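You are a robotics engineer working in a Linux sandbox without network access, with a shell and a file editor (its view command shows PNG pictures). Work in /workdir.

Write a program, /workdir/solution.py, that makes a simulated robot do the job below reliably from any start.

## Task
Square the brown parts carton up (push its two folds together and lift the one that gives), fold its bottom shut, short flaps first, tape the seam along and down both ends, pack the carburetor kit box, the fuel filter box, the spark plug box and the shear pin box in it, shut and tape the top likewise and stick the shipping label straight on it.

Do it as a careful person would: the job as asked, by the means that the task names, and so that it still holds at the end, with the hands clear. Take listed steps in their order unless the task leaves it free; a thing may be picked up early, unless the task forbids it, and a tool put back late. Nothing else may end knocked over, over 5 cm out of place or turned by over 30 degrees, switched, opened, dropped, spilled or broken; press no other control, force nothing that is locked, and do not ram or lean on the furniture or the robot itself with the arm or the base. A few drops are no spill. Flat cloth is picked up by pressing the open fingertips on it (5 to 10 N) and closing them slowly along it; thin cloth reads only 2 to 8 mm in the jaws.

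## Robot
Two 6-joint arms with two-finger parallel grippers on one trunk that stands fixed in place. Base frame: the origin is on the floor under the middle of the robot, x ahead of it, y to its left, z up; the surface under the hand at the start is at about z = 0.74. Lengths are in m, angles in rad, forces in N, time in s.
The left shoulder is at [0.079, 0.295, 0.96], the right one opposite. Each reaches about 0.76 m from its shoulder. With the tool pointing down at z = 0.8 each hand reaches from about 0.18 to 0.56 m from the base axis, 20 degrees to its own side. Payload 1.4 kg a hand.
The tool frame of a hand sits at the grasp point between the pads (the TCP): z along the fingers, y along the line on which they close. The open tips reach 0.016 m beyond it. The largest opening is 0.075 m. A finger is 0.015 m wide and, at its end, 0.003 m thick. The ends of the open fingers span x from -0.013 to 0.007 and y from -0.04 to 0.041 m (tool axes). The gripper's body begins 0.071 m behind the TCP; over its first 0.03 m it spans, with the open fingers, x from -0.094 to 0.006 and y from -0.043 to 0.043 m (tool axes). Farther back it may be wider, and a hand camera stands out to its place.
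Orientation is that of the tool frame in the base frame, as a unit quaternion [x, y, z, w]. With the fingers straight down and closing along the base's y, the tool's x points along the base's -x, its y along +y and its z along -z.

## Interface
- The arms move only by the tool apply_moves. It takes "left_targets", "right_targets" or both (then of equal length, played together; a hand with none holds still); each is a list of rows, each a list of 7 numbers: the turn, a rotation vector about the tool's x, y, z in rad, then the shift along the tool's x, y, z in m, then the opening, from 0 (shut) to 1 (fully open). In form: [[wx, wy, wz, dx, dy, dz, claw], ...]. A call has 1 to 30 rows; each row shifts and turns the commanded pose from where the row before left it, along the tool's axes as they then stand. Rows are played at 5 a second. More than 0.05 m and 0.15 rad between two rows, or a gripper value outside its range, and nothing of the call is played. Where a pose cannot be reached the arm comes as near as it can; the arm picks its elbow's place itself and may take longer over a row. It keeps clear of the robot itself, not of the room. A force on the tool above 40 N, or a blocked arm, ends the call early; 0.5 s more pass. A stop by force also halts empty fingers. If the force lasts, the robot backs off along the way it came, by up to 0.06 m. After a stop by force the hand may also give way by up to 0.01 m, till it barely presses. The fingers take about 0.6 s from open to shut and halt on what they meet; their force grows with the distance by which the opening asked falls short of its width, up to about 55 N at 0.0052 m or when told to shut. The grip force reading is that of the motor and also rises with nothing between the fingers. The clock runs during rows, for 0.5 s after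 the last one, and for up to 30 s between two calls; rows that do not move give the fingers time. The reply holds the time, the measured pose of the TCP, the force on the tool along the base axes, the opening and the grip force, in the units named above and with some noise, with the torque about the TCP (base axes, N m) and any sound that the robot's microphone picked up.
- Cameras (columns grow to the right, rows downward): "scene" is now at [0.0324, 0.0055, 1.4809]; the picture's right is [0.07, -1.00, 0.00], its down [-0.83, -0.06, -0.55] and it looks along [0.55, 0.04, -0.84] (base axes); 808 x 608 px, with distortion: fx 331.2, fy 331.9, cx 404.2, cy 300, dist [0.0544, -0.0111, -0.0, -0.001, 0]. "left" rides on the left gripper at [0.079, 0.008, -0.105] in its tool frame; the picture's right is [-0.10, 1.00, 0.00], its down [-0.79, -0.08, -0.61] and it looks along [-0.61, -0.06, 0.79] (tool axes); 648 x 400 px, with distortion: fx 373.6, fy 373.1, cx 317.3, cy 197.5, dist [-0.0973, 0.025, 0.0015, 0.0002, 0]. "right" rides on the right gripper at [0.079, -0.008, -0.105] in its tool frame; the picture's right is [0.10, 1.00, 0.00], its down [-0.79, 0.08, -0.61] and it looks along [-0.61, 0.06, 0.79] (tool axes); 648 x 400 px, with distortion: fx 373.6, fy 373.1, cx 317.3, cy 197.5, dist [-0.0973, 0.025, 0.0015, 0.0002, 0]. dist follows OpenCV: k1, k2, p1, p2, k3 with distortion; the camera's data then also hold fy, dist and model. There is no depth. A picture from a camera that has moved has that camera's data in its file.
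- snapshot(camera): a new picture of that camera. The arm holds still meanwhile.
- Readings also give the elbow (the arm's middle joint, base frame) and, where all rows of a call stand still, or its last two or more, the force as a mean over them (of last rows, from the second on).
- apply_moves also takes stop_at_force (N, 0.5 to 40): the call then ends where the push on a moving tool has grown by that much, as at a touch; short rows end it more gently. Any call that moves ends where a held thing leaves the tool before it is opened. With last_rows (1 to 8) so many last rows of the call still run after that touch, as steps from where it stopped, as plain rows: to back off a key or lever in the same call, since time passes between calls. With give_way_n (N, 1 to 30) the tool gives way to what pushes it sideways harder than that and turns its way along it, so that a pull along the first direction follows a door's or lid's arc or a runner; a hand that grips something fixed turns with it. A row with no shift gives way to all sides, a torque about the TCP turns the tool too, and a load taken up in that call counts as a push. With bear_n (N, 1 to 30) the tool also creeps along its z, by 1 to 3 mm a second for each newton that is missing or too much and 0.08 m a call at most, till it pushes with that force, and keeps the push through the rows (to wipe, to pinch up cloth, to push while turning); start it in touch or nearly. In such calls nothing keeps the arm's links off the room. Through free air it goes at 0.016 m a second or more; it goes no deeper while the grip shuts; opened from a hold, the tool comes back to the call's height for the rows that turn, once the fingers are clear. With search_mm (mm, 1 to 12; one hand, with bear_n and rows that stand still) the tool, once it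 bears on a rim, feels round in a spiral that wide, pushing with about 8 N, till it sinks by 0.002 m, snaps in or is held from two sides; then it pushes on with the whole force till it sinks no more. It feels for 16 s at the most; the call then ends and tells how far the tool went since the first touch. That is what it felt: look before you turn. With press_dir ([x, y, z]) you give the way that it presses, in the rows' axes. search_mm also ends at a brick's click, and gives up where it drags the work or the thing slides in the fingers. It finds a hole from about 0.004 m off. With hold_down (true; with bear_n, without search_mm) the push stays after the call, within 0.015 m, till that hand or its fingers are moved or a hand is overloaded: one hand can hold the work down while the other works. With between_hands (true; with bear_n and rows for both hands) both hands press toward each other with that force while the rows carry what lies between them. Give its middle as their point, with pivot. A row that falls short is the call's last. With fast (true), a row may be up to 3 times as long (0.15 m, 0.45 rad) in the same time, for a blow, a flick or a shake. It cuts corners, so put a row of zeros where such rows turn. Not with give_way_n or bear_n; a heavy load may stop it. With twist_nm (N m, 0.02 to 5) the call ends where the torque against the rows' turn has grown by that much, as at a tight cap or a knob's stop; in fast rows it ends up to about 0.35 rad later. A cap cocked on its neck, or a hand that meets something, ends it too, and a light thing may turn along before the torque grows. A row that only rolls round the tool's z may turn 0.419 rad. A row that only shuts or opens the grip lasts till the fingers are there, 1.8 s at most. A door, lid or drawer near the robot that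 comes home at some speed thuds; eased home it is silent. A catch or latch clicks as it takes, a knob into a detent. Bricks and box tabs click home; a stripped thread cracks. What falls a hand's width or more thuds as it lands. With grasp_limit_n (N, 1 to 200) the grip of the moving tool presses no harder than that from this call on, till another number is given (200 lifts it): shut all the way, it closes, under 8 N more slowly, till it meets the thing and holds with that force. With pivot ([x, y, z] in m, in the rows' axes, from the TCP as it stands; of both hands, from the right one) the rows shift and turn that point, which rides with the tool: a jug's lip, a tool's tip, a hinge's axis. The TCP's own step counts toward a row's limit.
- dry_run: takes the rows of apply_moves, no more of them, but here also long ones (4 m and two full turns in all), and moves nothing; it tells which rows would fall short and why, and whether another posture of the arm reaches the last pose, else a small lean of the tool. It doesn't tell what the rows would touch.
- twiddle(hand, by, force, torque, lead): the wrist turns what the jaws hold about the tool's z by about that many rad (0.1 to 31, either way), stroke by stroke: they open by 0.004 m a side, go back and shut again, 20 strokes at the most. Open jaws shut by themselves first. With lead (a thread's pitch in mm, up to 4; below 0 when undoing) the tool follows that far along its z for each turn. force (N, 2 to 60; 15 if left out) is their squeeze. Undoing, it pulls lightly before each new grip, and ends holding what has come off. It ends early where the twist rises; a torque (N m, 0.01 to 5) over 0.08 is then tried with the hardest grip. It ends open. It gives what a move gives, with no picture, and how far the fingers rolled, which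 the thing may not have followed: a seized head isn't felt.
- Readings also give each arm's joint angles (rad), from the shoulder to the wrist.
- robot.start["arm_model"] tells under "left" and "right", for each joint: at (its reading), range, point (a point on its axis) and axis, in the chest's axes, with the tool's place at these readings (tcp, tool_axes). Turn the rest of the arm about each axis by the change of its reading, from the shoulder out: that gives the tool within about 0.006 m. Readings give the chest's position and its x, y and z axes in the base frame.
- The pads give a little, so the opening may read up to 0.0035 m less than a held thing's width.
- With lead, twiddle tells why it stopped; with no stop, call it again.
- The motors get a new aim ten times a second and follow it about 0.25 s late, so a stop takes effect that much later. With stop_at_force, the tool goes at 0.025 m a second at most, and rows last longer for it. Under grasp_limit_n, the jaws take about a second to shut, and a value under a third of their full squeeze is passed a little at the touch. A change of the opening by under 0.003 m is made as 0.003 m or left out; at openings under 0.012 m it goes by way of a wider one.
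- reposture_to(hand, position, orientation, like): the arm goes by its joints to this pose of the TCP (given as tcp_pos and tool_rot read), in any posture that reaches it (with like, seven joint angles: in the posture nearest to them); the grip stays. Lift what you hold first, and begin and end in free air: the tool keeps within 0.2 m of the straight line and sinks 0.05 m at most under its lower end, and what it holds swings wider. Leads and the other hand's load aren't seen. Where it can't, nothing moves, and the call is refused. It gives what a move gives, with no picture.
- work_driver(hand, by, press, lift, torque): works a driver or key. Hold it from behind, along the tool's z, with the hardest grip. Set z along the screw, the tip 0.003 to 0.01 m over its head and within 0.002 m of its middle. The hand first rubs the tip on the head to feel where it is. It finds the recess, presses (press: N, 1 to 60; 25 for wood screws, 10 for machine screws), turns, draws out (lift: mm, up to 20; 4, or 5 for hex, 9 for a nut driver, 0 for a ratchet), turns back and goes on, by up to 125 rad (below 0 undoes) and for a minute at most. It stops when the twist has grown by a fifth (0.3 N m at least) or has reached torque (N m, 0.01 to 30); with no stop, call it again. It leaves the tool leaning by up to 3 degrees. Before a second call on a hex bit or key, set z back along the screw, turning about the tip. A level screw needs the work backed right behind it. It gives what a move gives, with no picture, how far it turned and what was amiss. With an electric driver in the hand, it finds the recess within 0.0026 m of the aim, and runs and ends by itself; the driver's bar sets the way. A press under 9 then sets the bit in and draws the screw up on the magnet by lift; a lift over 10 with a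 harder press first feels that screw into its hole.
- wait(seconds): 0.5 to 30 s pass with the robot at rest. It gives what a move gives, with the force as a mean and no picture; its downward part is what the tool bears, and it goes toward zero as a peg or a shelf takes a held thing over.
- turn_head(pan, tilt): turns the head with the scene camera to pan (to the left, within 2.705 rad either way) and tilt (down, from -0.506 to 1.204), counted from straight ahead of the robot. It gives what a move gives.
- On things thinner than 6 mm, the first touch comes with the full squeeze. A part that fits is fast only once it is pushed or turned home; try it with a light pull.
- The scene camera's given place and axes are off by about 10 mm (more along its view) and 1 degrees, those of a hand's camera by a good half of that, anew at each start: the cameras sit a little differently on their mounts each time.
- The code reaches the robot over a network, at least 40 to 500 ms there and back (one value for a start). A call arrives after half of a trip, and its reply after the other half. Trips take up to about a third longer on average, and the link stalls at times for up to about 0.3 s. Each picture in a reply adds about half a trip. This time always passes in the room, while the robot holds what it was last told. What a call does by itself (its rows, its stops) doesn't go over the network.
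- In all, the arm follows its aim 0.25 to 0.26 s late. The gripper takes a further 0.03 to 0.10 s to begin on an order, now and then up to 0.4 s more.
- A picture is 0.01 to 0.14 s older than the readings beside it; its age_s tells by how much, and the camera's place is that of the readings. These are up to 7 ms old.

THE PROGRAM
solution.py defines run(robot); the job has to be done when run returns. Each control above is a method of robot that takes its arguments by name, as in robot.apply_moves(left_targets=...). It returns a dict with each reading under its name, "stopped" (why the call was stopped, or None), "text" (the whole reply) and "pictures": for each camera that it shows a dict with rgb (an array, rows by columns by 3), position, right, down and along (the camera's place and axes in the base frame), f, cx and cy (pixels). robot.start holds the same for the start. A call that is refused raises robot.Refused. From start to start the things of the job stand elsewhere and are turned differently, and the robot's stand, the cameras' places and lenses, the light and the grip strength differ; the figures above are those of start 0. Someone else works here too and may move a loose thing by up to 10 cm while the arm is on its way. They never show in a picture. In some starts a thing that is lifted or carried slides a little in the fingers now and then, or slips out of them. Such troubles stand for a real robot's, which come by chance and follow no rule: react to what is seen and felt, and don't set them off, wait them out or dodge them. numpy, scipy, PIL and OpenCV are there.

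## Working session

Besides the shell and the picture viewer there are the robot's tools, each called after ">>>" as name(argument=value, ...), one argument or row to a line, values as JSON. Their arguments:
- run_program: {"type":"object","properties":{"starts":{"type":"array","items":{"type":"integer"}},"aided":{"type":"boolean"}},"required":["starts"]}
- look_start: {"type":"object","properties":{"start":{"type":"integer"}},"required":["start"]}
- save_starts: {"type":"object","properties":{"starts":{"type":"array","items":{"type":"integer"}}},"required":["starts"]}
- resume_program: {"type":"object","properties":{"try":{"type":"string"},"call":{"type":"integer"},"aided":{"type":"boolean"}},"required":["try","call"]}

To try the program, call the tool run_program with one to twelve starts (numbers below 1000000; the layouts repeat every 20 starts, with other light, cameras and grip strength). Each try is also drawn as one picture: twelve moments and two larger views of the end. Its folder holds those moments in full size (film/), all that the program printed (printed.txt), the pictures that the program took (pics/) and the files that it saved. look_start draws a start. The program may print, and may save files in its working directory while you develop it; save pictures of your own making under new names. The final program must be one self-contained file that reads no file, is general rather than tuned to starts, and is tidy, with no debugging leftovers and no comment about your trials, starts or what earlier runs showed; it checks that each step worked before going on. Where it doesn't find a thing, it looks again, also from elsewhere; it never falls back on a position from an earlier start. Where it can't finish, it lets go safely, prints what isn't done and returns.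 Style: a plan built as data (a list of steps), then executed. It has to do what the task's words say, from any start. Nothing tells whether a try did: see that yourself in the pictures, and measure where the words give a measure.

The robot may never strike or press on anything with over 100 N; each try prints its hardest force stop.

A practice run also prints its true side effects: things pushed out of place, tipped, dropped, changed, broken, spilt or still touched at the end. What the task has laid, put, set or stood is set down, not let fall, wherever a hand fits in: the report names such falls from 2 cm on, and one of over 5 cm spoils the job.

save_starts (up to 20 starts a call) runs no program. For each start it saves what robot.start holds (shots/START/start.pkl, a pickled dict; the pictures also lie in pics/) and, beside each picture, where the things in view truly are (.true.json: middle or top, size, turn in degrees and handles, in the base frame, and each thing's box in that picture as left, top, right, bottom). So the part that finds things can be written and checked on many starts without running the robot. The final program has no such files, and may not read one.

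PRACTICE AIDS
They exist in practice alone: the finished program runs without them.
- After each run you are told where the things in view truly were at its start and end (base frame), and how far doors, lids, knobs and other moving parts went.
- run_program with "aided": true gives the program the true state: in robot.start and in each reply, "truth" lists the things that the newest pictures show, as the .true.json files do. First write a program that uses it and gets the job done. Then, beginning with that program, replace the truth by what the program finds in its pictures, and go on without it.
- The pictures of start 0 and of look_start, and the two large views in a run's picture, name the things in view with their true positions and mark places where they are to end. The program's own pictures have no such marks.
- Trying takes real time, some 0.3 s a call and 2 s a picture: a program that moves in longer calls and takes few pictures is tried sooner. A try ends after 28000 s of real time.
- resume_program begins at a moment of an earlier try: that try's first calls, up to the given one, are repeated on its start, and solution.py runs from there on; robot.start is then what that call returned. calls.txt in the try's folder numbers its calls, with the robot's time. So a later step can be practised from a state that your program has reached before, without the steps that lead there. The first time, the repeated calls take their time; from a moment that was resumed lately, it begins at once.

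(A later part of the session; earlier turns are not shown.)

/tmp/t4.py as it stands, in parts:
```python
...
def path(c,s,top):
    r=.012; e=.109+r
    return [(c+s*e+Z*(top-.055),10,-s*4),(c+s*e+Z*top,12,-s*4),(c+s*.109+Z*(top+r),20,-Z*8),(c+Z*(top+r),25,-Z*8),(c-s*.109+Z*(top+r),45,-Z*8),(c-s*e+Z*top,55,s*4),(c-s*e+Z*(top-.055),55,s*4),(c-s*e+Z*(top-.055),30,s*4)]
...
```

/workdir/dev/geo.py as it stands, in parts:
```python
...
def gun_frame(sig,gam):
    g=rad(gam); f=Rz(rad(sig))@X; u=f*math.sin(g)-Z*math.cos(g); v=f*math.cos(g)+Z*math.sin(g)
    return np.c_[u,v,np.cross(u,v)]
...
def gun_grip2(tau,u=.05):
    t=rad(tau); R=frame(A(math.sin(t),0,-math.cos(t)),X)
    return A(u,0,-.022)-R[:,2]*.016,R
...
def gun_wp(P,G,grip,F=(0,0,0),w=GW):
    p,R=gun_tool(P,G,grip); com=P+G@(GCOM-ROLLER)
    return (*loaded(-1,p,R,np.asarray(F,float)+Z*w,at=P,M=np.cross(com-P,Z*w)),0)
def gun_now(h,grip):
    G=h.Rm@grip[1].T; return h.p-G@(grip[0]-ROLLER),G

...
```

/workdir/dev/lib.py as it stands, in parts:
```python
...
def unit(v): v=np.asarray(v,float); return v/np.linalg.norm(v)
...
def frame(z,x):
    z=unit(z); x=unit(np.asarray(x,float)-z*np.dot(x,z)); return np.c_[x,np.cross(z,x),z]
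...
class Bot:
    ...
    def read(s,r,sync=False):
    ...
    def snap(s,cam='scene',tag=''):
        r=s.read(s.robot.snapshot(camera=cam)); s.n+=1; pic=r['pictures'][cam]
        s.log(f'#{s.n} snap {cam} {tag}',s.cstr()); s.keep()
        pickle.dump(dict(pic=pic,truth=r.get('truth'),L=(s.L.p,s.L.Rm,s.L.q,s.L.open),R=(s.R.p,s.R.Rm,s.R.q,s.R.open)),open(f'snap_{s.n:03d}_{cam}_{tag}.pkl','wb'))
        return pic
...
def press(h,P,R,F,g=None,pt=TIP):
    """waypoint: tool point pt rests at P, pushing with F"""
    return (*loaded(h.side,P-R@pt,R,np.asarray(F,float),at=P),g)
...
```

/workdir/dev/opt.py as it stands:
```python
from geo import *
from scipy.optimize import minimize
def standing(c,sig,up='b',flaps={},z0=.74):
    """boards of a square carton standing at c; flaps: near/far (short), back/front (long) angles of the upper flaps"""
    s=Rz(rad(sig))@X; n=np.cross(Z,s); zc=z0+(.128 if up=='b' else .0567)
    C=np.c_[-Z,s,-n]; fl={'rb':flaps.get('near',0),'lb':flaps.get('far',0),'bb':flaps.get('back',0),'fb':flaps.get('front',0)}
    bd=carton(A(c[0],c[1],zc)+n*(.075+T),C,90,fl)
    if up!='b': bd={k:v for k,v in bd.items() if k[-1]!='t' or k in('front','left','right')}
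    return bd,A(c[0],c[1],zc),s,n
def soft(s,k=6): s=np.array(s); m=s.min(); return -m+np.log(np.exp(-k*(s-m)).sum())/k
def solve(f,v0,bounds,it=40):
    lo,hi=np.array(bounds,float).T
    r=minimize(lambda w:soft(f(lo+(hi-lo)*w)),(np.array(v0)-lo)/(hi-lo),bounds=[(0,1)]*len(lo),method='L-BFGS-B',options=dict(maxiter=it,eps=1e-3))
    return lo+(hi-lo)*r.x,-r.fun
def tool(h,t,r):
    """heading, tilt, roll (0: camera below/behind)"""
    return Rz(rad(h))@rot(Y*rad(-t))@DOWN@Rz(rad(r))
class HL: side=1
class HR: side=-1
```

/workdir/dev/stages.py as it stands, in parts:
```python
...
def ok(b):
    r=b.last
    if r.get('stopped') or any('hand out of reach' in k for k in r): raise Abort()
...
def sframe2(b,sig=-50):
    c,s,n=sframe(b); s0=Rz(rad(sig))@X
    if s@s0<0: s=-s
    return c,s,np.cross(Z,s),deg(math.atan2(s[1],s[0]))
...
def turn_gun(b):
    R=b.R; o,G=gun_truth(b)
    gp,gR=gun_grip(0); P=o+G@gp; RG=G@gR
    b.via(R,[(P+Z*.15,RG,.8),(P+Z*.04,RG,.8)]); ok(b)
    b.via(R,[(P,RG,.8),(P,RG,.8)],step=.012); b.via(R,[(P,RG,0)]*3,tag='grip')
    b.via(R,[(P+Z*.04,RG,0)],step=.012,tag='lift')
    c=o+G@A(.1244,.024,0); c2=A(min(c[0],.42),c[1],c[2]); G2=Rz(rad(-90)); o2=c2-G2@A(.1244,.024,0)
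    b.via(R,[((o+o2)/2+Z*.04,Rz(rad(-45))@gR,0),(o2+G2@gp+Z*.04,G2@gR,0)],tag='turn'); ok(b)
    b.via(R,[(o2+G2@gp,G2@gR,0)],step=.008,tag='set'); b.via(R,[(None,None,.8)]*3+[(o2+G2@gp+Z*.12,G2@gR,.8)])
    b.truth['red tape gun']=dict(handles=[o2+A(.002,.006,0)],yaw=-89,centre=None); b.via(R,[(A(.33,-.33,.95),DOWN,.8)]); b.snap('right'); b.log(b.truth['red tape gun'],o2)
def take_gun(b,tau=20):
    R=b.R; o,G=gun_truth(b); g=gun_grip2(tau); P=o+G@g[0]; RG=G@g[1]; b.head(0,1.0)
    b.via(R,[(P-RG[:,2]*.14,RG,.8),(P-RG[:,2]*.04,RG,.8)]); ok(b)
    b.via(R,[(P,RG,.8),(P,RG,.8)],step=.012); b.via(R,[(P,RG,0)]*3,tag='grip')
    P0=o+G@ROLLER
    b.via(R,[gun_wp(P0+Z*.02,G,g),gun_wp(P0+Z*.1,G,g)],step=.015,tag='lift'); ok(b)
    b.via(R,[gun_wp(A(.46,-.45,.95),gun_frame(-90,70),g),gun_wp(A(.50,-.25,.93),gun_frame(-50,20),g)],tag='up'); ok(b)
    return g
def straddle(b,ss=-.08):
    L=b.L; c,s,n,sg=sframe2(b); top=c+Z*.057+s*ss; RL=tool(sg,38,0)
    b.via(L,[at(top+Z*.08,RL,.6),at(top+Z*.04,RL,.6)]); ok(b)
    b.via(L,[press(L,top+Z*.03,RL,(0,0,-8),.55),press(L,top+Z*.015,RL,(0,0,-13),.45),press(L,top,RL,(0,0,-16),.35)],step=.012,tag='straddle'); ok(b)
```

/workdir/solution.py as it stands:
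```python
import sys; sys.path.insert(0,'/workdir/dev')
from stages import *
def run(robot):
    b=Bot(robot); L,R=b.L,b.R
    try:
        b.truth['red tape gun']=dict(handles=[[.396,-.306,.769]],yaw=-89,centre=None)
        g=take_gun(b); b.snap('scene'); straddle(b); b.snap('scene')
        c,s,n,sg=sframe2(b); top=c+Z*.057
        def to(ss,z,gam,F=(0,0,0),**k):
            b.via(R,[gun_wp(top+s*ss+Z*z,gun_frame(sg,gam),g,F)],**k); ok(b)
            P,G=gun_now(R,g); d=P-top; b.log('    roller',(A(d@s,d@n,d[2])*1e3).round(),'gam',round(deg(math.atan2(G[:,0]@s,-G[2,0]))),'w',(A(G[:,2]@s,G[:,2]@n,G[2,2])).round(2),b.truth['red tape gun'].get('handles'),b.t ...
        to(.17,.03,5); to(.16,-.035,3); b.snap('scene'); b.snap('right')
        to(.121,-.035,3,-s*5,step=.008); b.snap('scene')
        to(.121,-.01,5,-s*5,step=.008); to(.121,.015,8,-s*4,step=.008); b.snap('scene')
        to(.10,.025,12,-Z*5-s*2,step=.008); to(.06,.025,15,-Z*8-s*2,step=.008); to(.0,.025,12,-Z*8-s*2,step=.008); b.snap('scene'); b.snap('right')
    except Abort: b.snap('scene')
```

View /workdir/pics/a.png

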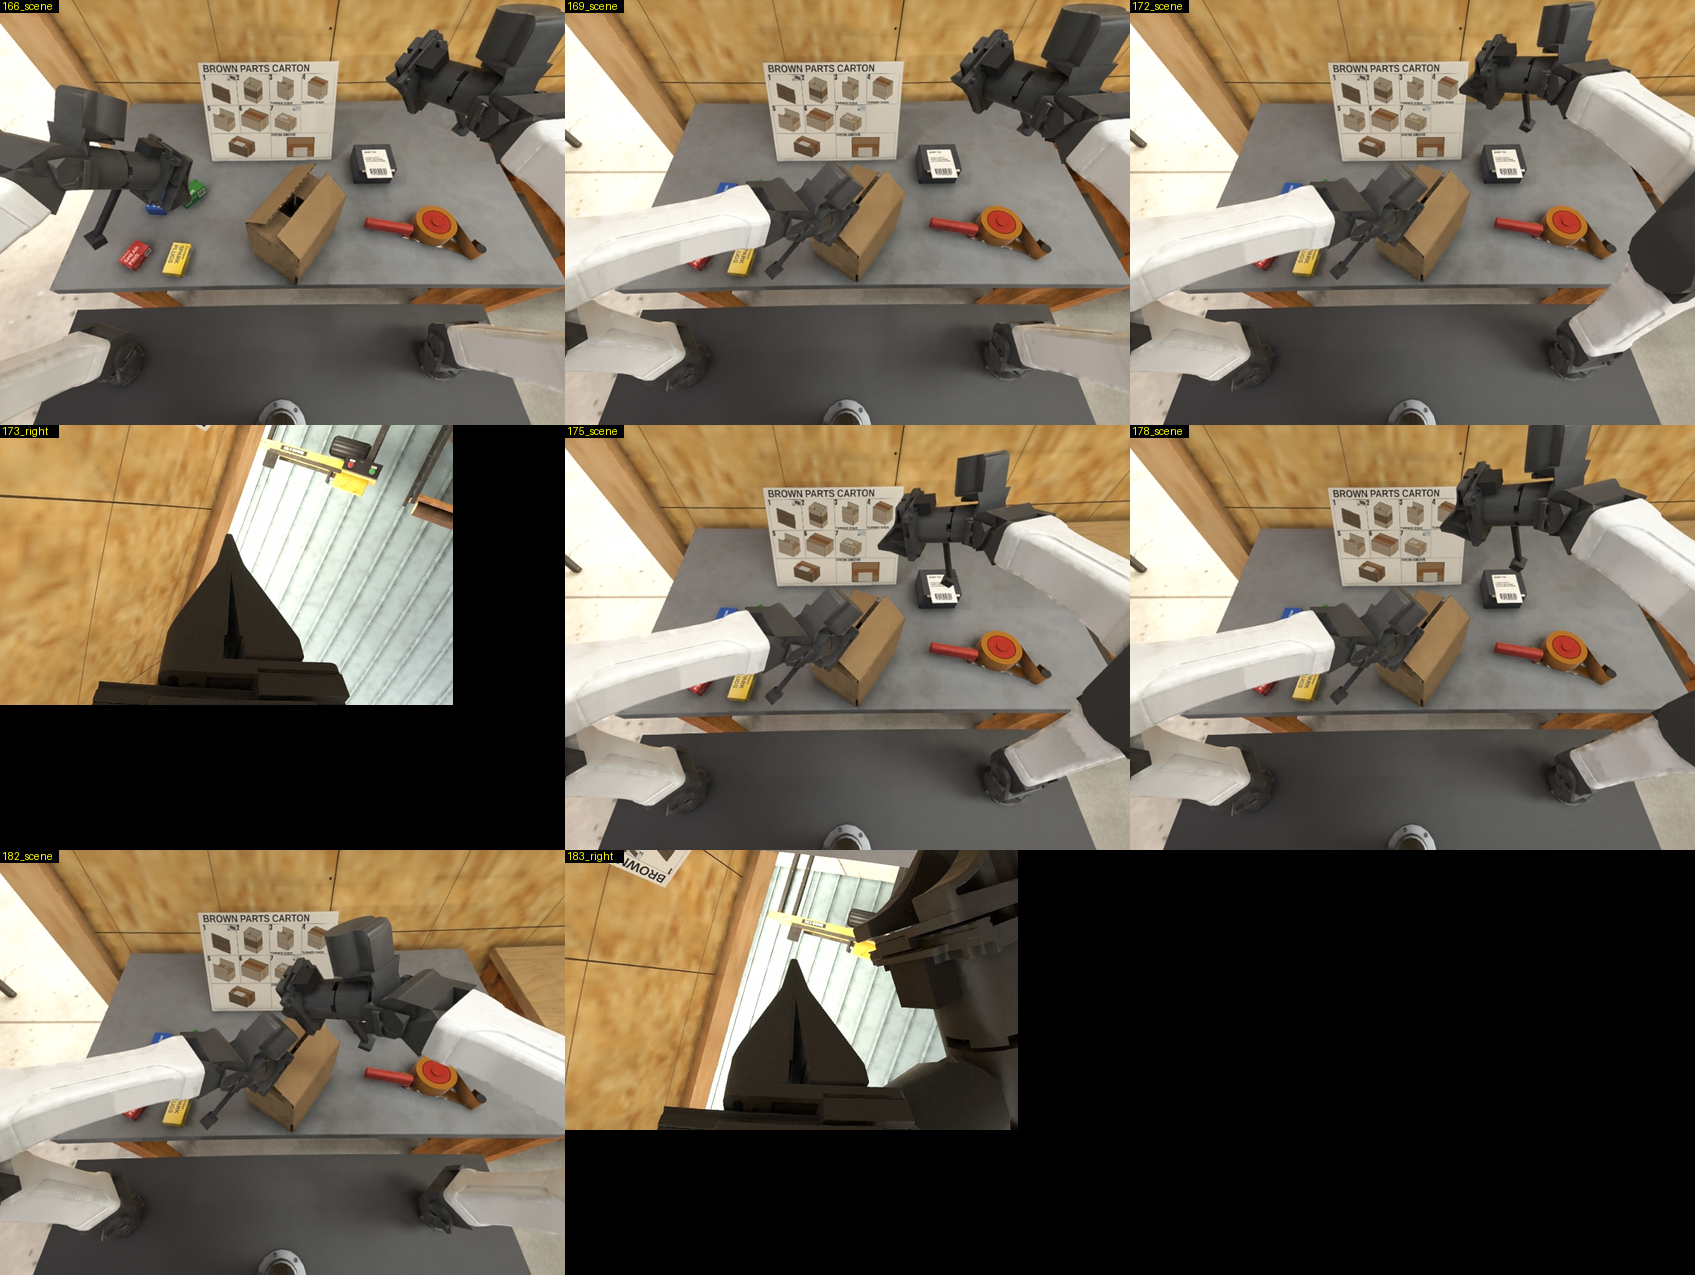

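```bash
cd /workdir; python3 - <<'E'
s=open('dev/stages.py').read()
s=s.replace("    P0=o+G@ROLLER\n    b.via(R,[gun_wp(P0+Z*.02","    return lift_gun(b,g)\ndef lift_gun(b,g):\n    R=b.R; P0,G=gun_now(R,g)\n    b.via(R,[gun_wp(P0+Z*.02")
a=s.index("def straddle")
s=s[:a]+'''def straddle(b,ss=-.07):
    L=b.L; c,s,n,sg=sframe2(b); top=c+Z*.057+s*ss; RL=tool(sg,36,0)
    b.via(L,[at(top+Z*.08,RL,1),at(top+Z*.035,RL,1)]); ok(b)
    b.via(L,[press(L,top+Z*.015,RL,(0,0,-8),1),press(L,top+Z*.008,RL,(0,0,-11),1)],step=.012,tag='straddle'); ok(b)
    b.via(L,[press(L,top,RL,(0,0,-12),k) for k in (.9,.8,.7,.6,.5,.4,.4)],step=.012,tag='straddle'); ok(b)
'''
open('dev/stages.py','w').write(s)
s=open('solution.py').read()
a=s.index("        b.truth['red tape gun']=dict"); e=s.index("; b.snap('scene'); straddle")
s=s[:a]+"        R.grip=0; g=lift_gun(b,gun_grip2(20))"+s[e:]
open('solution.py','w').write(s)
E
sed -n 118,124p runs/046_start8/calls.txt
```

```text
118 189.6 s snapshot
119 190.8 s turn_head
120 194.9 s apply_moves
121 196.5 s apply_moves
122 198.1 s apply_moves
123 200.0 s apply_moves
124 200.1 s snapshot
```

>>> resume_program(
  try="046_start8",
  call=122,
  aided=true,
)

```text
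start 8: the program ran to its end; ended at 227 s after 21 calls; force stops 0; side effects: parcel back bottom is still touched; parcel front bottom is still touched; parcel gun is still touched; picture: runs/048_start8/film.png
truly, at the start (base frame, m): brown parts carton middle [0.43, 0.015, 0.742], turned -90.0 degrees; carburetor kit box middle [0.516, 0.378, 0.757], turned -5.0 degrees; brown parts carton inside top [0.383, 0.015, 0.818], turned -90.0 degrees; fuel filter box middle [0.53, 0.284, 0.761], turned -42.0 degrees; spark plug box middle [0.313, 0.286, 0.753], turned 172.0 degrees; shear pin box middle [0.327, 0.404, 0.755], turned -26.0 degrees; shipping label middle [0.6, -0.305, 0.815], turned -90.0 degrees; brown parts carton back bottom flap middle [0.339, -0.135, 0.751], turned to 0.0 degrees (shut 90.0, open 0.0); brown parts carton front bottom flap middle [0.339, 0.015, 0.742], turned to 0.0 degrees (shut 90.0, open 0.0); brown parts carton left bottom flap middle [0.343, 0.045, 0.748], turned to 0.0 degrees (shut 90.0, open 0.0); brown parts carton back wall middle [0.43, -0.135, 0.751], turned to 178.0 degrees (shut 90.0, open 0.0); brown parts carton left wall middle [0.43, 0.045, 0.748], turned to 2.0 degrees (shut 90.0, open 0.0); brown parts carton left top flap middle [0.517, 0.045, 0.748], turned to 0.0 degrees (shut 90.0, open 0.0); brown parts carton back top flap middle [0.521, -0.135, 0.751], turned to 0.0 degrees (shut 90.0, open 0.0); brown parts carton front top flap middle [0.521, 0.015, 0.742], turned to 0.0 degrees (shut 90.0, open 0.0)
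truly, at the end (base frame, m): brown parts carton middle [0.414, 0.026, 0.874], turned 142.0 degrees; carburetor kit box middle [0.516, 0.378, 0.757], turned -5.0 degrees; brown parts carton inside top [0.366, -0.033, 0.922], turned 142.0 degrees; fuel filter box middle [0.53, 0.284, 0.761], turned -42.0 degrees; spark plug box middle [0.313, 0.286, 0.753], turned 172.0 degrees; shear pin box middle [0.327, 0.404, 0.755], turned -26.0 degrees; shipping label middle [0.6, -0.305, 0.815], turned -90.0 degrees; brown parts carton right bottom flap middle [0.308, 0.009, 0.92], turned to 90.1 degrees (shut 90.0, open 0.0); brown parts carton right wall middle [0.281, 0.032, 0.868], turned to 87.5 degrees (shut 90.0, open 0.0); red tape gun middle [0.432, -0.112, 1.061], turned -56.0 degrees; brown parts carton back bottom flap middle [0.337, -0.06, 0.927], turned to 90.3 degrees (shut 90.0, open 0.0); brown parts carton front bottom flap middle [0.389, -0.002, 0.929], turned to 87.6 degrees (shut 90.0, open 0.0); brown parts carton back wall middle [0.316, -0.092, 0.874], turned to 92.5 degrees (shut 90.0, open 0.0); brown parts carton left bottom flap middle [0.418, -0.072, 0.927], turned to 90.1 degrees (shut 90.0, open 0.0); brown parts carton right top flap middle [0.285, 0.029, 0.781], turned to 0.8 degrees (shut 90.0, open 0.0); brown parts carton front top flap middle [0.417, 0.02, 0.783], turned to 4.0 degrees (shut 90.0, open 0.0)
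truly, parts that move: brown parts carton back bottom flap turns from 90 (shut) to 0 (open) degrees: 0 at the start, 0 to 90.3 on the way, 90.3 at the end; brown parts carton front bottom flap turns from 90 (shut) to 0 (open) degrees: 0 at the start, 0 to 90.3 on the way, 87.6 at the end; brown parts carton left bottom flap turns from 90 (shut) to 0 (open) degrees: 0 at the start, 0 to 90.1 on the way, 90.1 at the end; brown parts carton back wall turns from 90 (shut) to 0 (open) degrees: 178 at the start, 92.5 to 178 on the way, 92.5 at the end; brown parts carton left wall turns from 90 (shut) to 0 (open) degrees: 2 at the start, 2 to 87.5 on the way, 87.5 at the end; brown parts carton left top flap turns from 90 (shut) to 0 (open) degrees: 0 at the start, 0 to 0 on the way, 0 at the end; brown parts carton back top flap turns from 90 (shut) to 0 (open) degrees: 0 at the start, -1.2 to 4.3 on the way, -0.9 at the end; brown parts carton front top flap turns from 90 (shut) to 0 (open) degrees: 0 at the start, -1.7 to 4.3 on the way, 4 at the end
```

```bash
cd /workdir; dev/see 0 3 0.7; cut -c1-170 $(dev/last)/log.txt
```

```text
resumed /workdir/runs/046_start8/state.pkl 198.1 198.1 0.0002
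#1 lift R 394,-346,864 e-9,10,-18 F1,-1,-6 o22   | C[418,18,869]y144t90 bbf53 btf1.7 fbf50 lbf90 rbf90 rw87
#2 up R 486,-222,1119 e-10,1,-39 F0,1,-5 o22   | C[418,18,869]y144t90 bbf53 fbf50 lbf90 rbf90 rw87
#3 snap scene  C[418,18,869]y144t90 bbf53 fbf50 lbf90 rbf90 rw87
#4  L 308,0,985 e2,-5,11 F1,-2,4 o75   | C[418,18,869]y144t90 bbf59 fbf50 lbf89 rbf90 rw87
#5 straddle L 306,4,951 e29,-34,47 F1,-2,11 o74   | C[418,18,869]y144t90 bbf90 fbf69 lbf90 rbf90 rw87
#6 straddle L 303,0,947 e30,-41,54 F0,1,15 o30   | C[422,24,869]y144t90 bbf90 fbf88 ftf4.3 lbf90 rbf90 rw87
#7 snap scene  C[422,24,869]y144t90 bbf90 fbf88 ftf4.3 lbf90 rbf90 rw87
#8  R 532,-145,1149 e-5,-5,-31 F-10,0,-11 o22   | C[422,23,869]y144t90 bbf90 fbf88 ftf4.2 lbf90 rbf90 rw87
    roller [173.   0.  35.] gam 6 w [-0.01 -1.   -0.01] [[0.525, -0.154, 1.18]] [0.548, -0.168, 1.089]
#9  R 533,-143,1079 e-4,-5,-35 F9,1,0 o22   | C[422,23,869]y144t90 bbf90 fbf88 ftf4.2 lbf90 rbf90 rw87
    roller [164.   0. -34.] gam 3 w [-0.01 -1.    0.  ] [[0.528, -0.152, 1.109]] [0.546, -0.165, 1.017]
#10 snap scene  C[422,23,869]y144t90 bbf90 fbf88 ftf4.2 lbf90 rbf90 rw87
#11 snap right  C[422,23,869]y144t90 bbf90 fbf88 ftf4.2 lbf90 rbf90 rw87
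#12  R 494,-116,1076 e24,-23,-17 F6,-2,-4 o22  heard: rip | C[422,23,869]y144t90 bbf90 fbf88 ftf4.1 lbf90 rbf90 rw87
    roller [109.  -3. -35.] gam 1 w [ 0.01 -1.    0.01] [[0.492, -0.129, 1.107]] [0.508, -0.14, 1.014]
#13 snap scene  C[422,23,869]y144t90 bbf90 fbf88 ftf4.1 lbf90 rbf90 rw87
#14  R 490,-112,1094 e24,-23,-25 F2,-3,-8 o22  heard: rip | C[422,23,869]y144t90 bbf90 fbf88 ftf4.1 lbf90 rbf90 rw87
    roller [109.  -2. -18.] gam 2 w [ 0.01 -1.    0.01] [[0.487, -0.124, 1.125]] [0.505, -0.137, 1.032]
#15  R 483,-106,1120 e18,-18,-30 F2,-3,-7 o22   | C[422,23,869]y144t90 bbf90 fbf88 ftf4.1 lbf90 rbf90 rw87
    roller [109.  -2.   7.] gam 5 w [ 0.01 -1.    0.01] [[0.478, -0.116, 1.151]] [0.499, -0.131, 1.059]
#16 snap scene  C[422,23,869]y144t90 bbf90 fbf88 ftf4.1 lbf90 rbf90 rw87
#17  R 462,-98,1113 e17,-18,-16 F7,-2,-1 o22   | C[422,23,869]y144t90 bbf90 fbf88 ftf4.1 lbf90 rbf90 rw87
    roller [105. -20.  -0.] gam 11 w [-0.03 -1.    0.08] [[0.455, -0.104, 1.143]] [0.48, -0.13, 1.055]
#18  R 434,-85,1103 e36,-29,0 F8,-4,-4 o22   | C[422,23,869]y144t90 bbf90 fbf88 ftf4.0 lbf90 rbf90 rw87
    roller [ 97. -35.  -8.] gam 18 w [-0.09 -0.99  0.12] [[0.427, -0.086, 1.131]] [0.457, -0.125, 1.05]
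#19  R 405,-67,1111 e46,-39,5 F11,-5,0 o22   | C[414,26,874]y142t90 bbf90 fbf88 ftf4.0 lbf90 rbf90 rw88
    roller [ 76. -40.   3.] gam 22 w [-0.12 -0.99  0.12] [[0.396, -0.067, 1.137]] [0.432, -0.112, 1.061]
#20 snap scene  C[414,26,874]y142t90 bbf90 fbf88 ftf4.0 lbf90 lw88 rbf90 rw88
#21 snap right  C[414,26,874]y142t90 bbf90 fbf88 ftf4.0 lbf90 rbf90 rw88
```

View /workdir/pics/a.png

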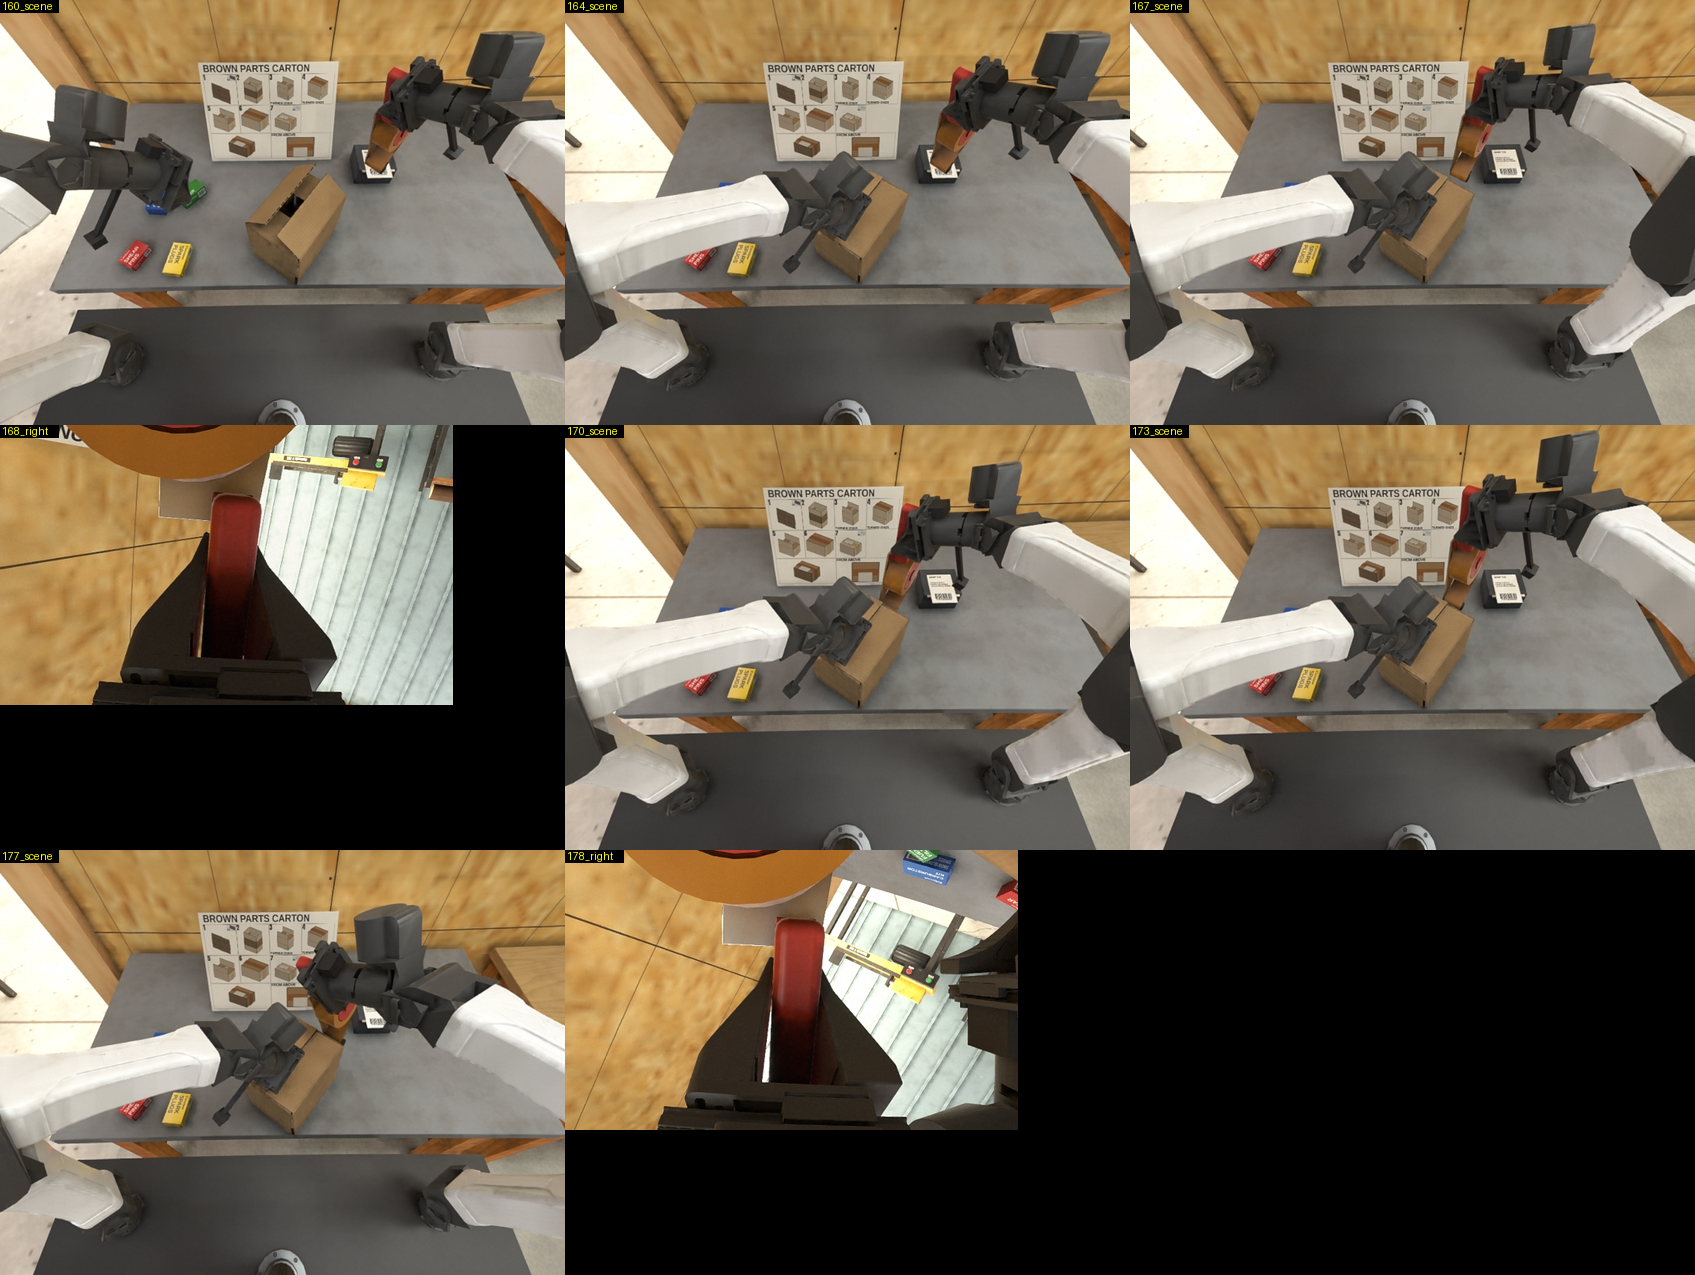

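View /workdir/runs/048_start8/film.png

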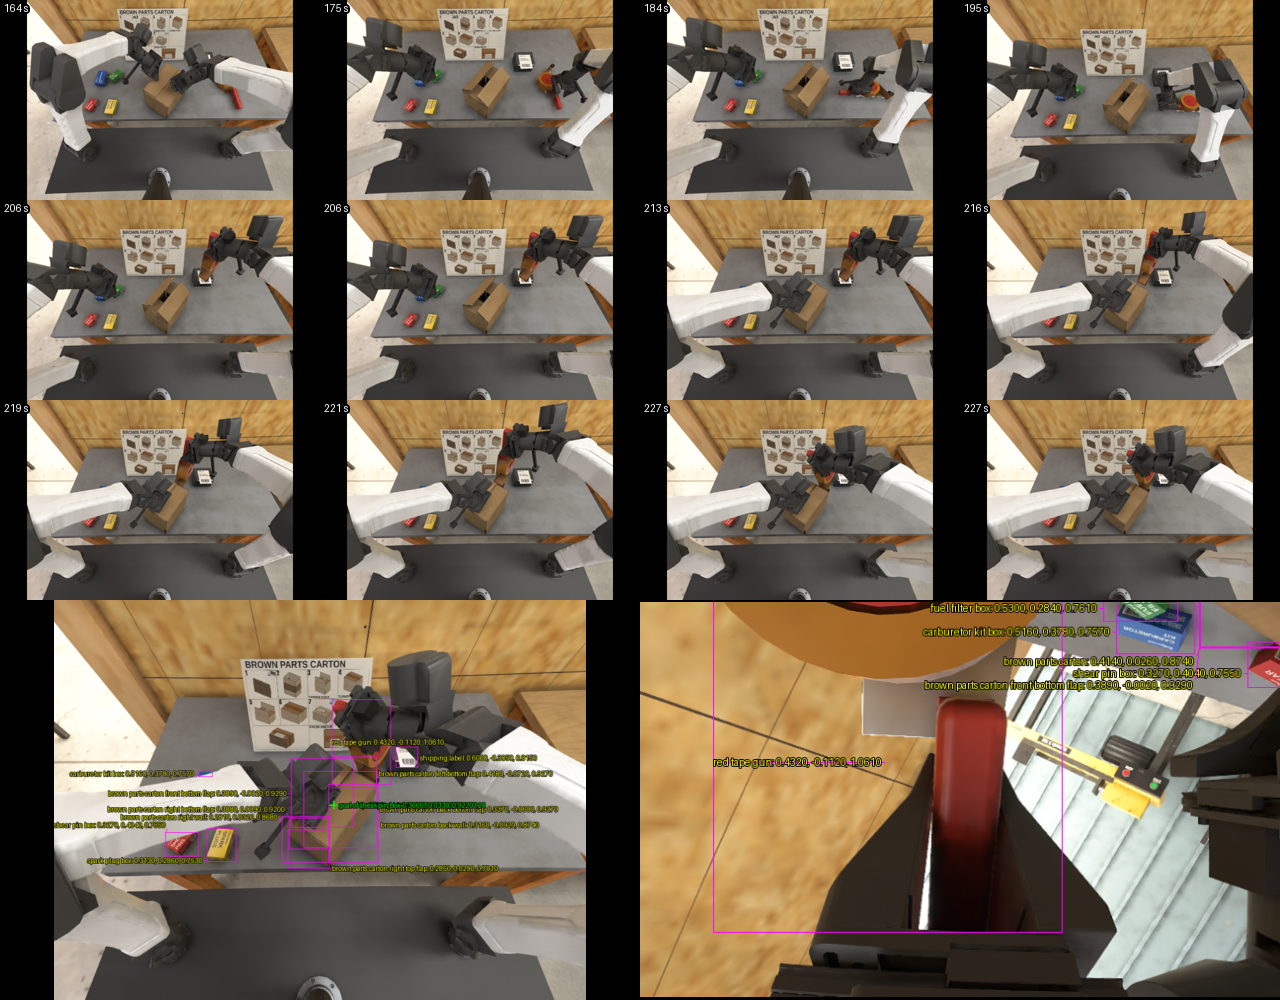

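```bash
cd /workdir
cat >> dev/stages.py <<'E'
def true_roller(b,g):
    t=b.truth['red tape gun']; h=A(*t['handles'][0]); d=A(*t['centre'])-h; P,G=gun_now(b.R,g)
    e=unit(A(.0937,.0177,0)); w=unit(G[:,2]-unit(d)*(G[:,2]@unit(d))); Gt=frame(w,d)@frame(Z,e).T
    return h+Gt@ROLLER,Gt
class Taper:
    def __init__(t,b,g,h=.057):
        t.b=b; t.g=g; c,t.s,t.n,t.sg=sframe2(b); t.top=c+Z*h; t.dn=0; t.M=np.array([t.s,t.n,Z]); t.look()
    def look(t):
        b=t.b; P,G=gun_now(b.R,t.g); t.p=t.M@(P-t.top); t.gam=deg(math.atan2(G[:,0]@t.s,-G[2,0]))
        c,s,n,sg=sframe2(b); Pt,Gt=true_roller(b,t.g); d=Pt-c-Z*.057
        b.log('    roller',(t.p*1e3).round(),'true',(A(d@s,d@n,d[2])*1e3).round(),'gam',round(t.gam),'roll',round(deg(G[2,2])),round(deg(Gt[2,2])),'dn',round(t.dn*1e3),'c',(t.M@(c+Z*.057-t.top)*1e3).round(),round(sg-t.sg))
    def to(t,ss,z,gam,Fs=0,Fz=0,step=.008):
        b=t.b; b.via(b.R,[gun_wp(t.top+t.s*ss+t.n*t.dn+Z*z,gun_frame(t.sg,gam),t.g,t.s*Fs-Z*Fz)],step=step); ok(b); t.look(); t.dn-=.7*t.p[1]
E
cat > solution.py <<'E'
import sys; sys.path.insert(0,'/workdir/dev')
from stages import *
def run(robot):
    b=Bot(robot); L,R=b.L,b.R
    try:
        b.snap('right'); T=Taper(b,gun_grip2(20)); T.to(.14,-.04,2); b.snap('left')
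        T.to(.121,-.04,2,-4); s0=T.p[0]; z=-.04
        while T.p[0]>s0-.008 and z<.06:
            z+=.012; T.to(s0,z,np.interp(z,[-.04,.03],[2,10]),np.interp(z,[-.01,.02],[-4,-2.5]))
        b.snap('left'); zt=T.p[2]; s1=T.p[0]
        T.to(s1-.005,zt,12,-1,3); T.to(s1-.015,zt,14,-1,6); b.snap('left')
        for ss in (.05,.02,-.005): T.to(ss,zt,14,-2,6)
        b.snap('left'); b.snap('scene')
        RL=L.Rm; P=tip(L)
        b.via(L,[at(P+Z*.0,RL),at(P+Z*.03,RL),at(P+Z*.06-T.s*.03+T.n*.12,RL)],step=.015); ok(b); b.snap('scene'); b.snap('left')
    except Abort: b.snap('scene')
E
```

```text
(no output)
```

>>> resume_program(
  try="048_start8",
  call=131,
  aided=true,
)

```text
start 8: the program ran to its end; ended at 234 s after 21 calls; force stops 0; side effects: parcel back bottom is still touched; parcel gun is still touched; picture: runs/049_start8/film.png
truly, at the start (base frame, m): brown parts carton middle [0.43, 0.015, 0.742], turned -90.0 degrees; carburetor kit box middle [0.516, 0.378, 0.757], turned -5.0 degrees; brown parts carton inside top [0.383, 0.015, 0.818], turned -90.0 degrees; fuel filter box middle [0.53, 0.284, 0.761], turned -42.0 degrees; spark plug box middle [0.313, 0.286, 0.753], turned 172.0 degrees; shear pin box middle [0.327, 0.404, 0.755], turned -26.0 degrees; shipping label middle [0.6, -0.305, 0.815], turned -90.0 degrees; brown parts carton back bottom flap middle [0.339, -0.135, 0.751], turned to 0.0 degrees (shut 90.0, open 0.0); brown parts carton front bottom flap middle [0.339, 0.015, 0.742], turned to 0.0 degrees (shut 90.0, open 0.0); brown parts carton left bottom flap middle [0.343, 0.045, 0.748], turned to 0.0 degrees (shut 90.0, open 0.0); brown parts carton back wall middle [0.43, -0.135, 0.751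], turned to 178.0 degrees (shut 90.0, open 0.0); brown parts carton left wall middle [0.43, 0.045, 0.748], turned to 2.0 degrees (shut 90.0, open 0.0); brown parts carton left top flap middle [0.517, 0.045, 0.748], turned to 0.0 degrees (shut 90.0, open 0.0); brown parts carton back top flap middle [0.521, -0.135, 0.751], turned to 0.0 degrees (shut 90.0, open 0.0); brown parts carton front top flap middle [0.521, 0.015, 0.742], turned to 0.0 degrees (shut 90.0, open 0.0)
truly, at the end (base frame, m): brown parts carton middle [0.422, 0.023, 0.869], turned 144.0 degrees; carburetor kit box middle [0.516, 0.378, 0.757], turned -5.0 degrees; brown parts carton inside top [0.377, -0.039, 0.916], turned 144.0 degrees; spark plug box middle [0.313, 0.286, 0.753], turned 172.0 degrees; shear pin box middle [0.327, 0.404, 0.755], turned -26.0 degrees; shipping label middle [0.6, -0.305, 0.815], turned -90.0 degrees; brown parts carton right bottom flap middle [0.317, 0.002, 0.918], turned to 90.1 degrees (shut 90.0, open 0.0); brown parts carton right wall middle [0.287, 0.026, 0.869], turned to 87.4 degrees (shut 90.0, open 0.0); red tape gun middle [0.384, -0.043, 1.085], turned -38.0 degrees; brown parts carton back bottom flap middle [0.349, -0.066, 0.922], turned to 90.3 degrees (shut 90.0, open 0.0); brown parts carton front bottom flap middle [0.399, -0.008, 0.922], turned to 90.3 degrees (shut 90.0, open 0.0); brown parts carton back wall middle [0.326, -0.097, 0.869], turned to 92.6 degrees (shut 90.0, open 0.0); brown parts carton left bottom flap middle [0.43, -0.076, 0.918], turned to 90.1 degrees (shut 90.0, open 0.0); brown parts carton right top flap middle [0.288, 0.026, 0.781], turned to 0.8 degrees (shut 90.0, open 0.0); brown parts carton back top flap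 middle [0.326, -0.097, 0.778], turned to -0.5 degrees (shut 90.0, open 0.0); brown parts carton left wall middle [0.46, -0.1, 0.869], turned to 87.4 degrees (shut 90.0, open 0.0)
truly, parts that move: brown parts carton back bottom flap turns from 90 (shut) to 0 (open) degrees: 0 at the start, 0 to 90.3 on the way, 90.3 at the end; brown parts carton front bottom flap turns from 90 (shut) to 0 (open) degrees: 0 at the start, 0 to 90.3 on the way, 90.3 at the end; brown parts carton left bottom flap turns from 90 (shut) to 0 (open) degrees: 0 at the start, 0 to 90.1 on the way, 90.1 at the end; brown parts carton back wall turns from 90 (shut) to 0 (open) degrees: 178 at the start, 92.6 to 178 on the way, 92.6 at the end; brown parts carton left wall turns from 90 (shut) to 0 (open) degrees: 2 at the start, 2 to 87.4 on the way, 87.4 at the end; brown parts carton left top flap turns from 90 (shut) to 0 (open) degrees: 0 at the start, -1 to 0 on the way, -1 at the end; brown parts carton back top flap turns from 90 (shut) to 0 (open) degrees: 0 at the start, -0.5 to 1.7 on the way, -0.5 at the end; brown parts carton front top flap turns from 90 (shut) to 0 (open) degrees: 0 at the start, -0.6 to 4.4 on the way, 3.8 at the end
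```

```bash
cd /workdir; dev/see 0 3 0.9 7; cut -c1-150 $(dev/last)/log.txt
```

```text
resumed /workdir/runs/048_start8/state.pkl 215.5 215.6 0.0021
#1 snap right  C[422,24,869]y144t90 bbf90 fbf88 ftf4.2 lbf90 rbf90 rw87
    roller [163.  -0. -34.] true [167.  -1. -48.] gam 3 roll 0 -1 dn 0 c [0. 0. 0.] 0
#2  R 519,-133,1073 e-5,-5,-35 F3,-1,-4 o22   | C[422,24,869]y144t90 bbf90 fbf88 ftf4.2 lbf90 rbf90 rw87
    roller [142.  -0. -39.] true [146.  -1. -52.] gam 2 roll 0 -1 dn 0 c [0. 0. 0.] 0
#3 snap left  C[422,24,869]y144t90 bbf90 fbf88 ftf4.2 lbf90 rbf90 rw87
#4  R 498,-118,1070 e18,-19,-20 F9,-3,-2 o22   | C[422,24,869]y144t90 bbf90 fbf88 ftf4.2 lbf90 rbf90 rw87
    roller [110.  -1. -41.] true [116.  -2. -54.] gam 0 roll 0 -1 dn 0 c [-0. -0.  0.] 0
#5  R 492,-110,1084 e23,-21,-19 F8,-2,-2 o22   | C[422,24,869]y144t90 bbf90 fbf88 ftf4.2 lbf90 rbf90 rw87
    roller [108.   4. -27.] true [117.   1. -42.] gam 2 roll 0 -1 dn 0 c [-0. -0.  0.] 0
#6  R 486,-110,1092 e22,-21,-25 F4,-3,-7 o22  heard: rip | C[422,24,869]y144t90 bbf90 fbf88 ftf4.1 lbf90 rbf90 rw87
    roller [108.  -1. -21.] true [117.  -4. -35.] gam 4 roll 0 0 dn -2 c [-0. -0.  0.] 0
#7  R 483,-107,1103 e20,-19,-28 F2,-2,-8 o22   | C[422,24,869]y144t90 bbf90 fbf88 ftf4.1 lbf90 rbf90 rw87
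    roller [108.  -2. -10.] true [116.  -5. -23.] gam 5 roll 0 0 dn -1 c [-0. -0.  0.] 0
#8  R 479,-104,1116 e15,-18,-30 F6,-2,-6 o22   | C[422,24,869]y144t90 bbf90 fbf88 ftf4.1 lbf90 rbf90 rw87
    roller [108.  -1.   3.] true [115.  -3. -12.] gam 6 roll 0 0 dn 0 c [-0. -0.  0.] 0
#9  R 476,-100,1130 e11,-14,-33 F3,-2,-6 o22   | C[422,24,869]y144t90 bbf90 fbf88 ftf4.1 lbf90 rbf90 rw87
    roller [108.   2.  16.] true [115.  -0.   1.] gam 8 roll 0 -1 dn 1 c [-0. -0.  0.] 0
#10  R 468,-94,1145 e7,-9,-30 F1,-1,-7 o22   | C[422,24,869]y144t90 bbf90 fbf88 ftf4.1 lbf90 rbf90 rw87
    roller [99.  3. 31.] true [105.   1.  16.] gam 8 roll 0 -1 dn -1 c [-0. -0.  0.] 0
#11 snap left  C[422,24,869]y144t90 bbf90 fbf88 ftf4.1 lbf90 rbf90 rw87
#12  R 447,-82,1145 e-2,-1,-10 F1,0,0 o22   | C[422,24,869]y144t90 bbf90 fbf88 ftf4.0 lbf90 rbf90 rw87
    roller [81. -2. 31.] true [87. -1. 17.] gam 10 roll 0 -1 dn -3 c [-0. -0.  0.] 0
#13  R 436,-74,1142 e5,-1,12 F1,-1,1 o22  heard: snap, rip | C[422,23,869]y144t90 bbf90 fbf90 ftf3.8 lbf90 rbf90 rw87
    roller [73. -4. 28.] true [83. -3. 14.] gam 12 roll 1 0 dn -1 c [-0. -1.  0.] 0
#14 snap left  C[422,23,869]y144t90 bbf90 fbf90 ftf3.8 lbf90 rbf90 rw87
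#15  R 405,-48,1142 e7,0,16 F2,-2,2 o22  heard: rip | C[422,23,869]y144t90 bbf90 fbf90 ftf3.8 lbf90 rbf90 rw87
    roller [32. -0. 28.] true [43. -1. 14.] gam 11 roll 1 0 dn 1 c [-0. -1.  0.] 0
#16  R 381,-30,1143 e6,1,16 F3,1,4 o22  heard: rip | C[422,23,869]y144t90 bbf90 fbf90 ftf3.8 lbf90 rbf90 rw87
    roller [-0.  0. 29.] true [11. -2. 14.] gam 11 roll 1 0 dn 1 c [-0. -1.  0.] 0
#17  R 361,-15,1143 e6,1,15 F3,0,4 o22  heard: rip | C[422,23,869]y144t90 bbf90 fbf90 ftf3.8 lbf90 rbf90 rw87
    roller [-24.  -0.  29.] true [-13.  -1.  14.] gam 11 roll 1 1 dn 1 c [-0. -1.  0.] 0
#18 snap left  C[422,23,869]y144t90 bbf90 fbf90 ftf3.8 lbf90 rbf90 rw87
#19 snap scene  C[422,23,869]y144t90 bbf90 fbf90 lbf90 lw87 rbf90 rw87
#20  L 305,0,949 e-45,-116,-58 F-2,2,4 o30  left hand out of reach, approached as far as the arm can: row 4 (row 4: the arm would meet the other arm; 
#21 snap scene  C[422,23,869]y144t90 bbf90 fbf90 lbf90 lw87 rbf90 rw87
```

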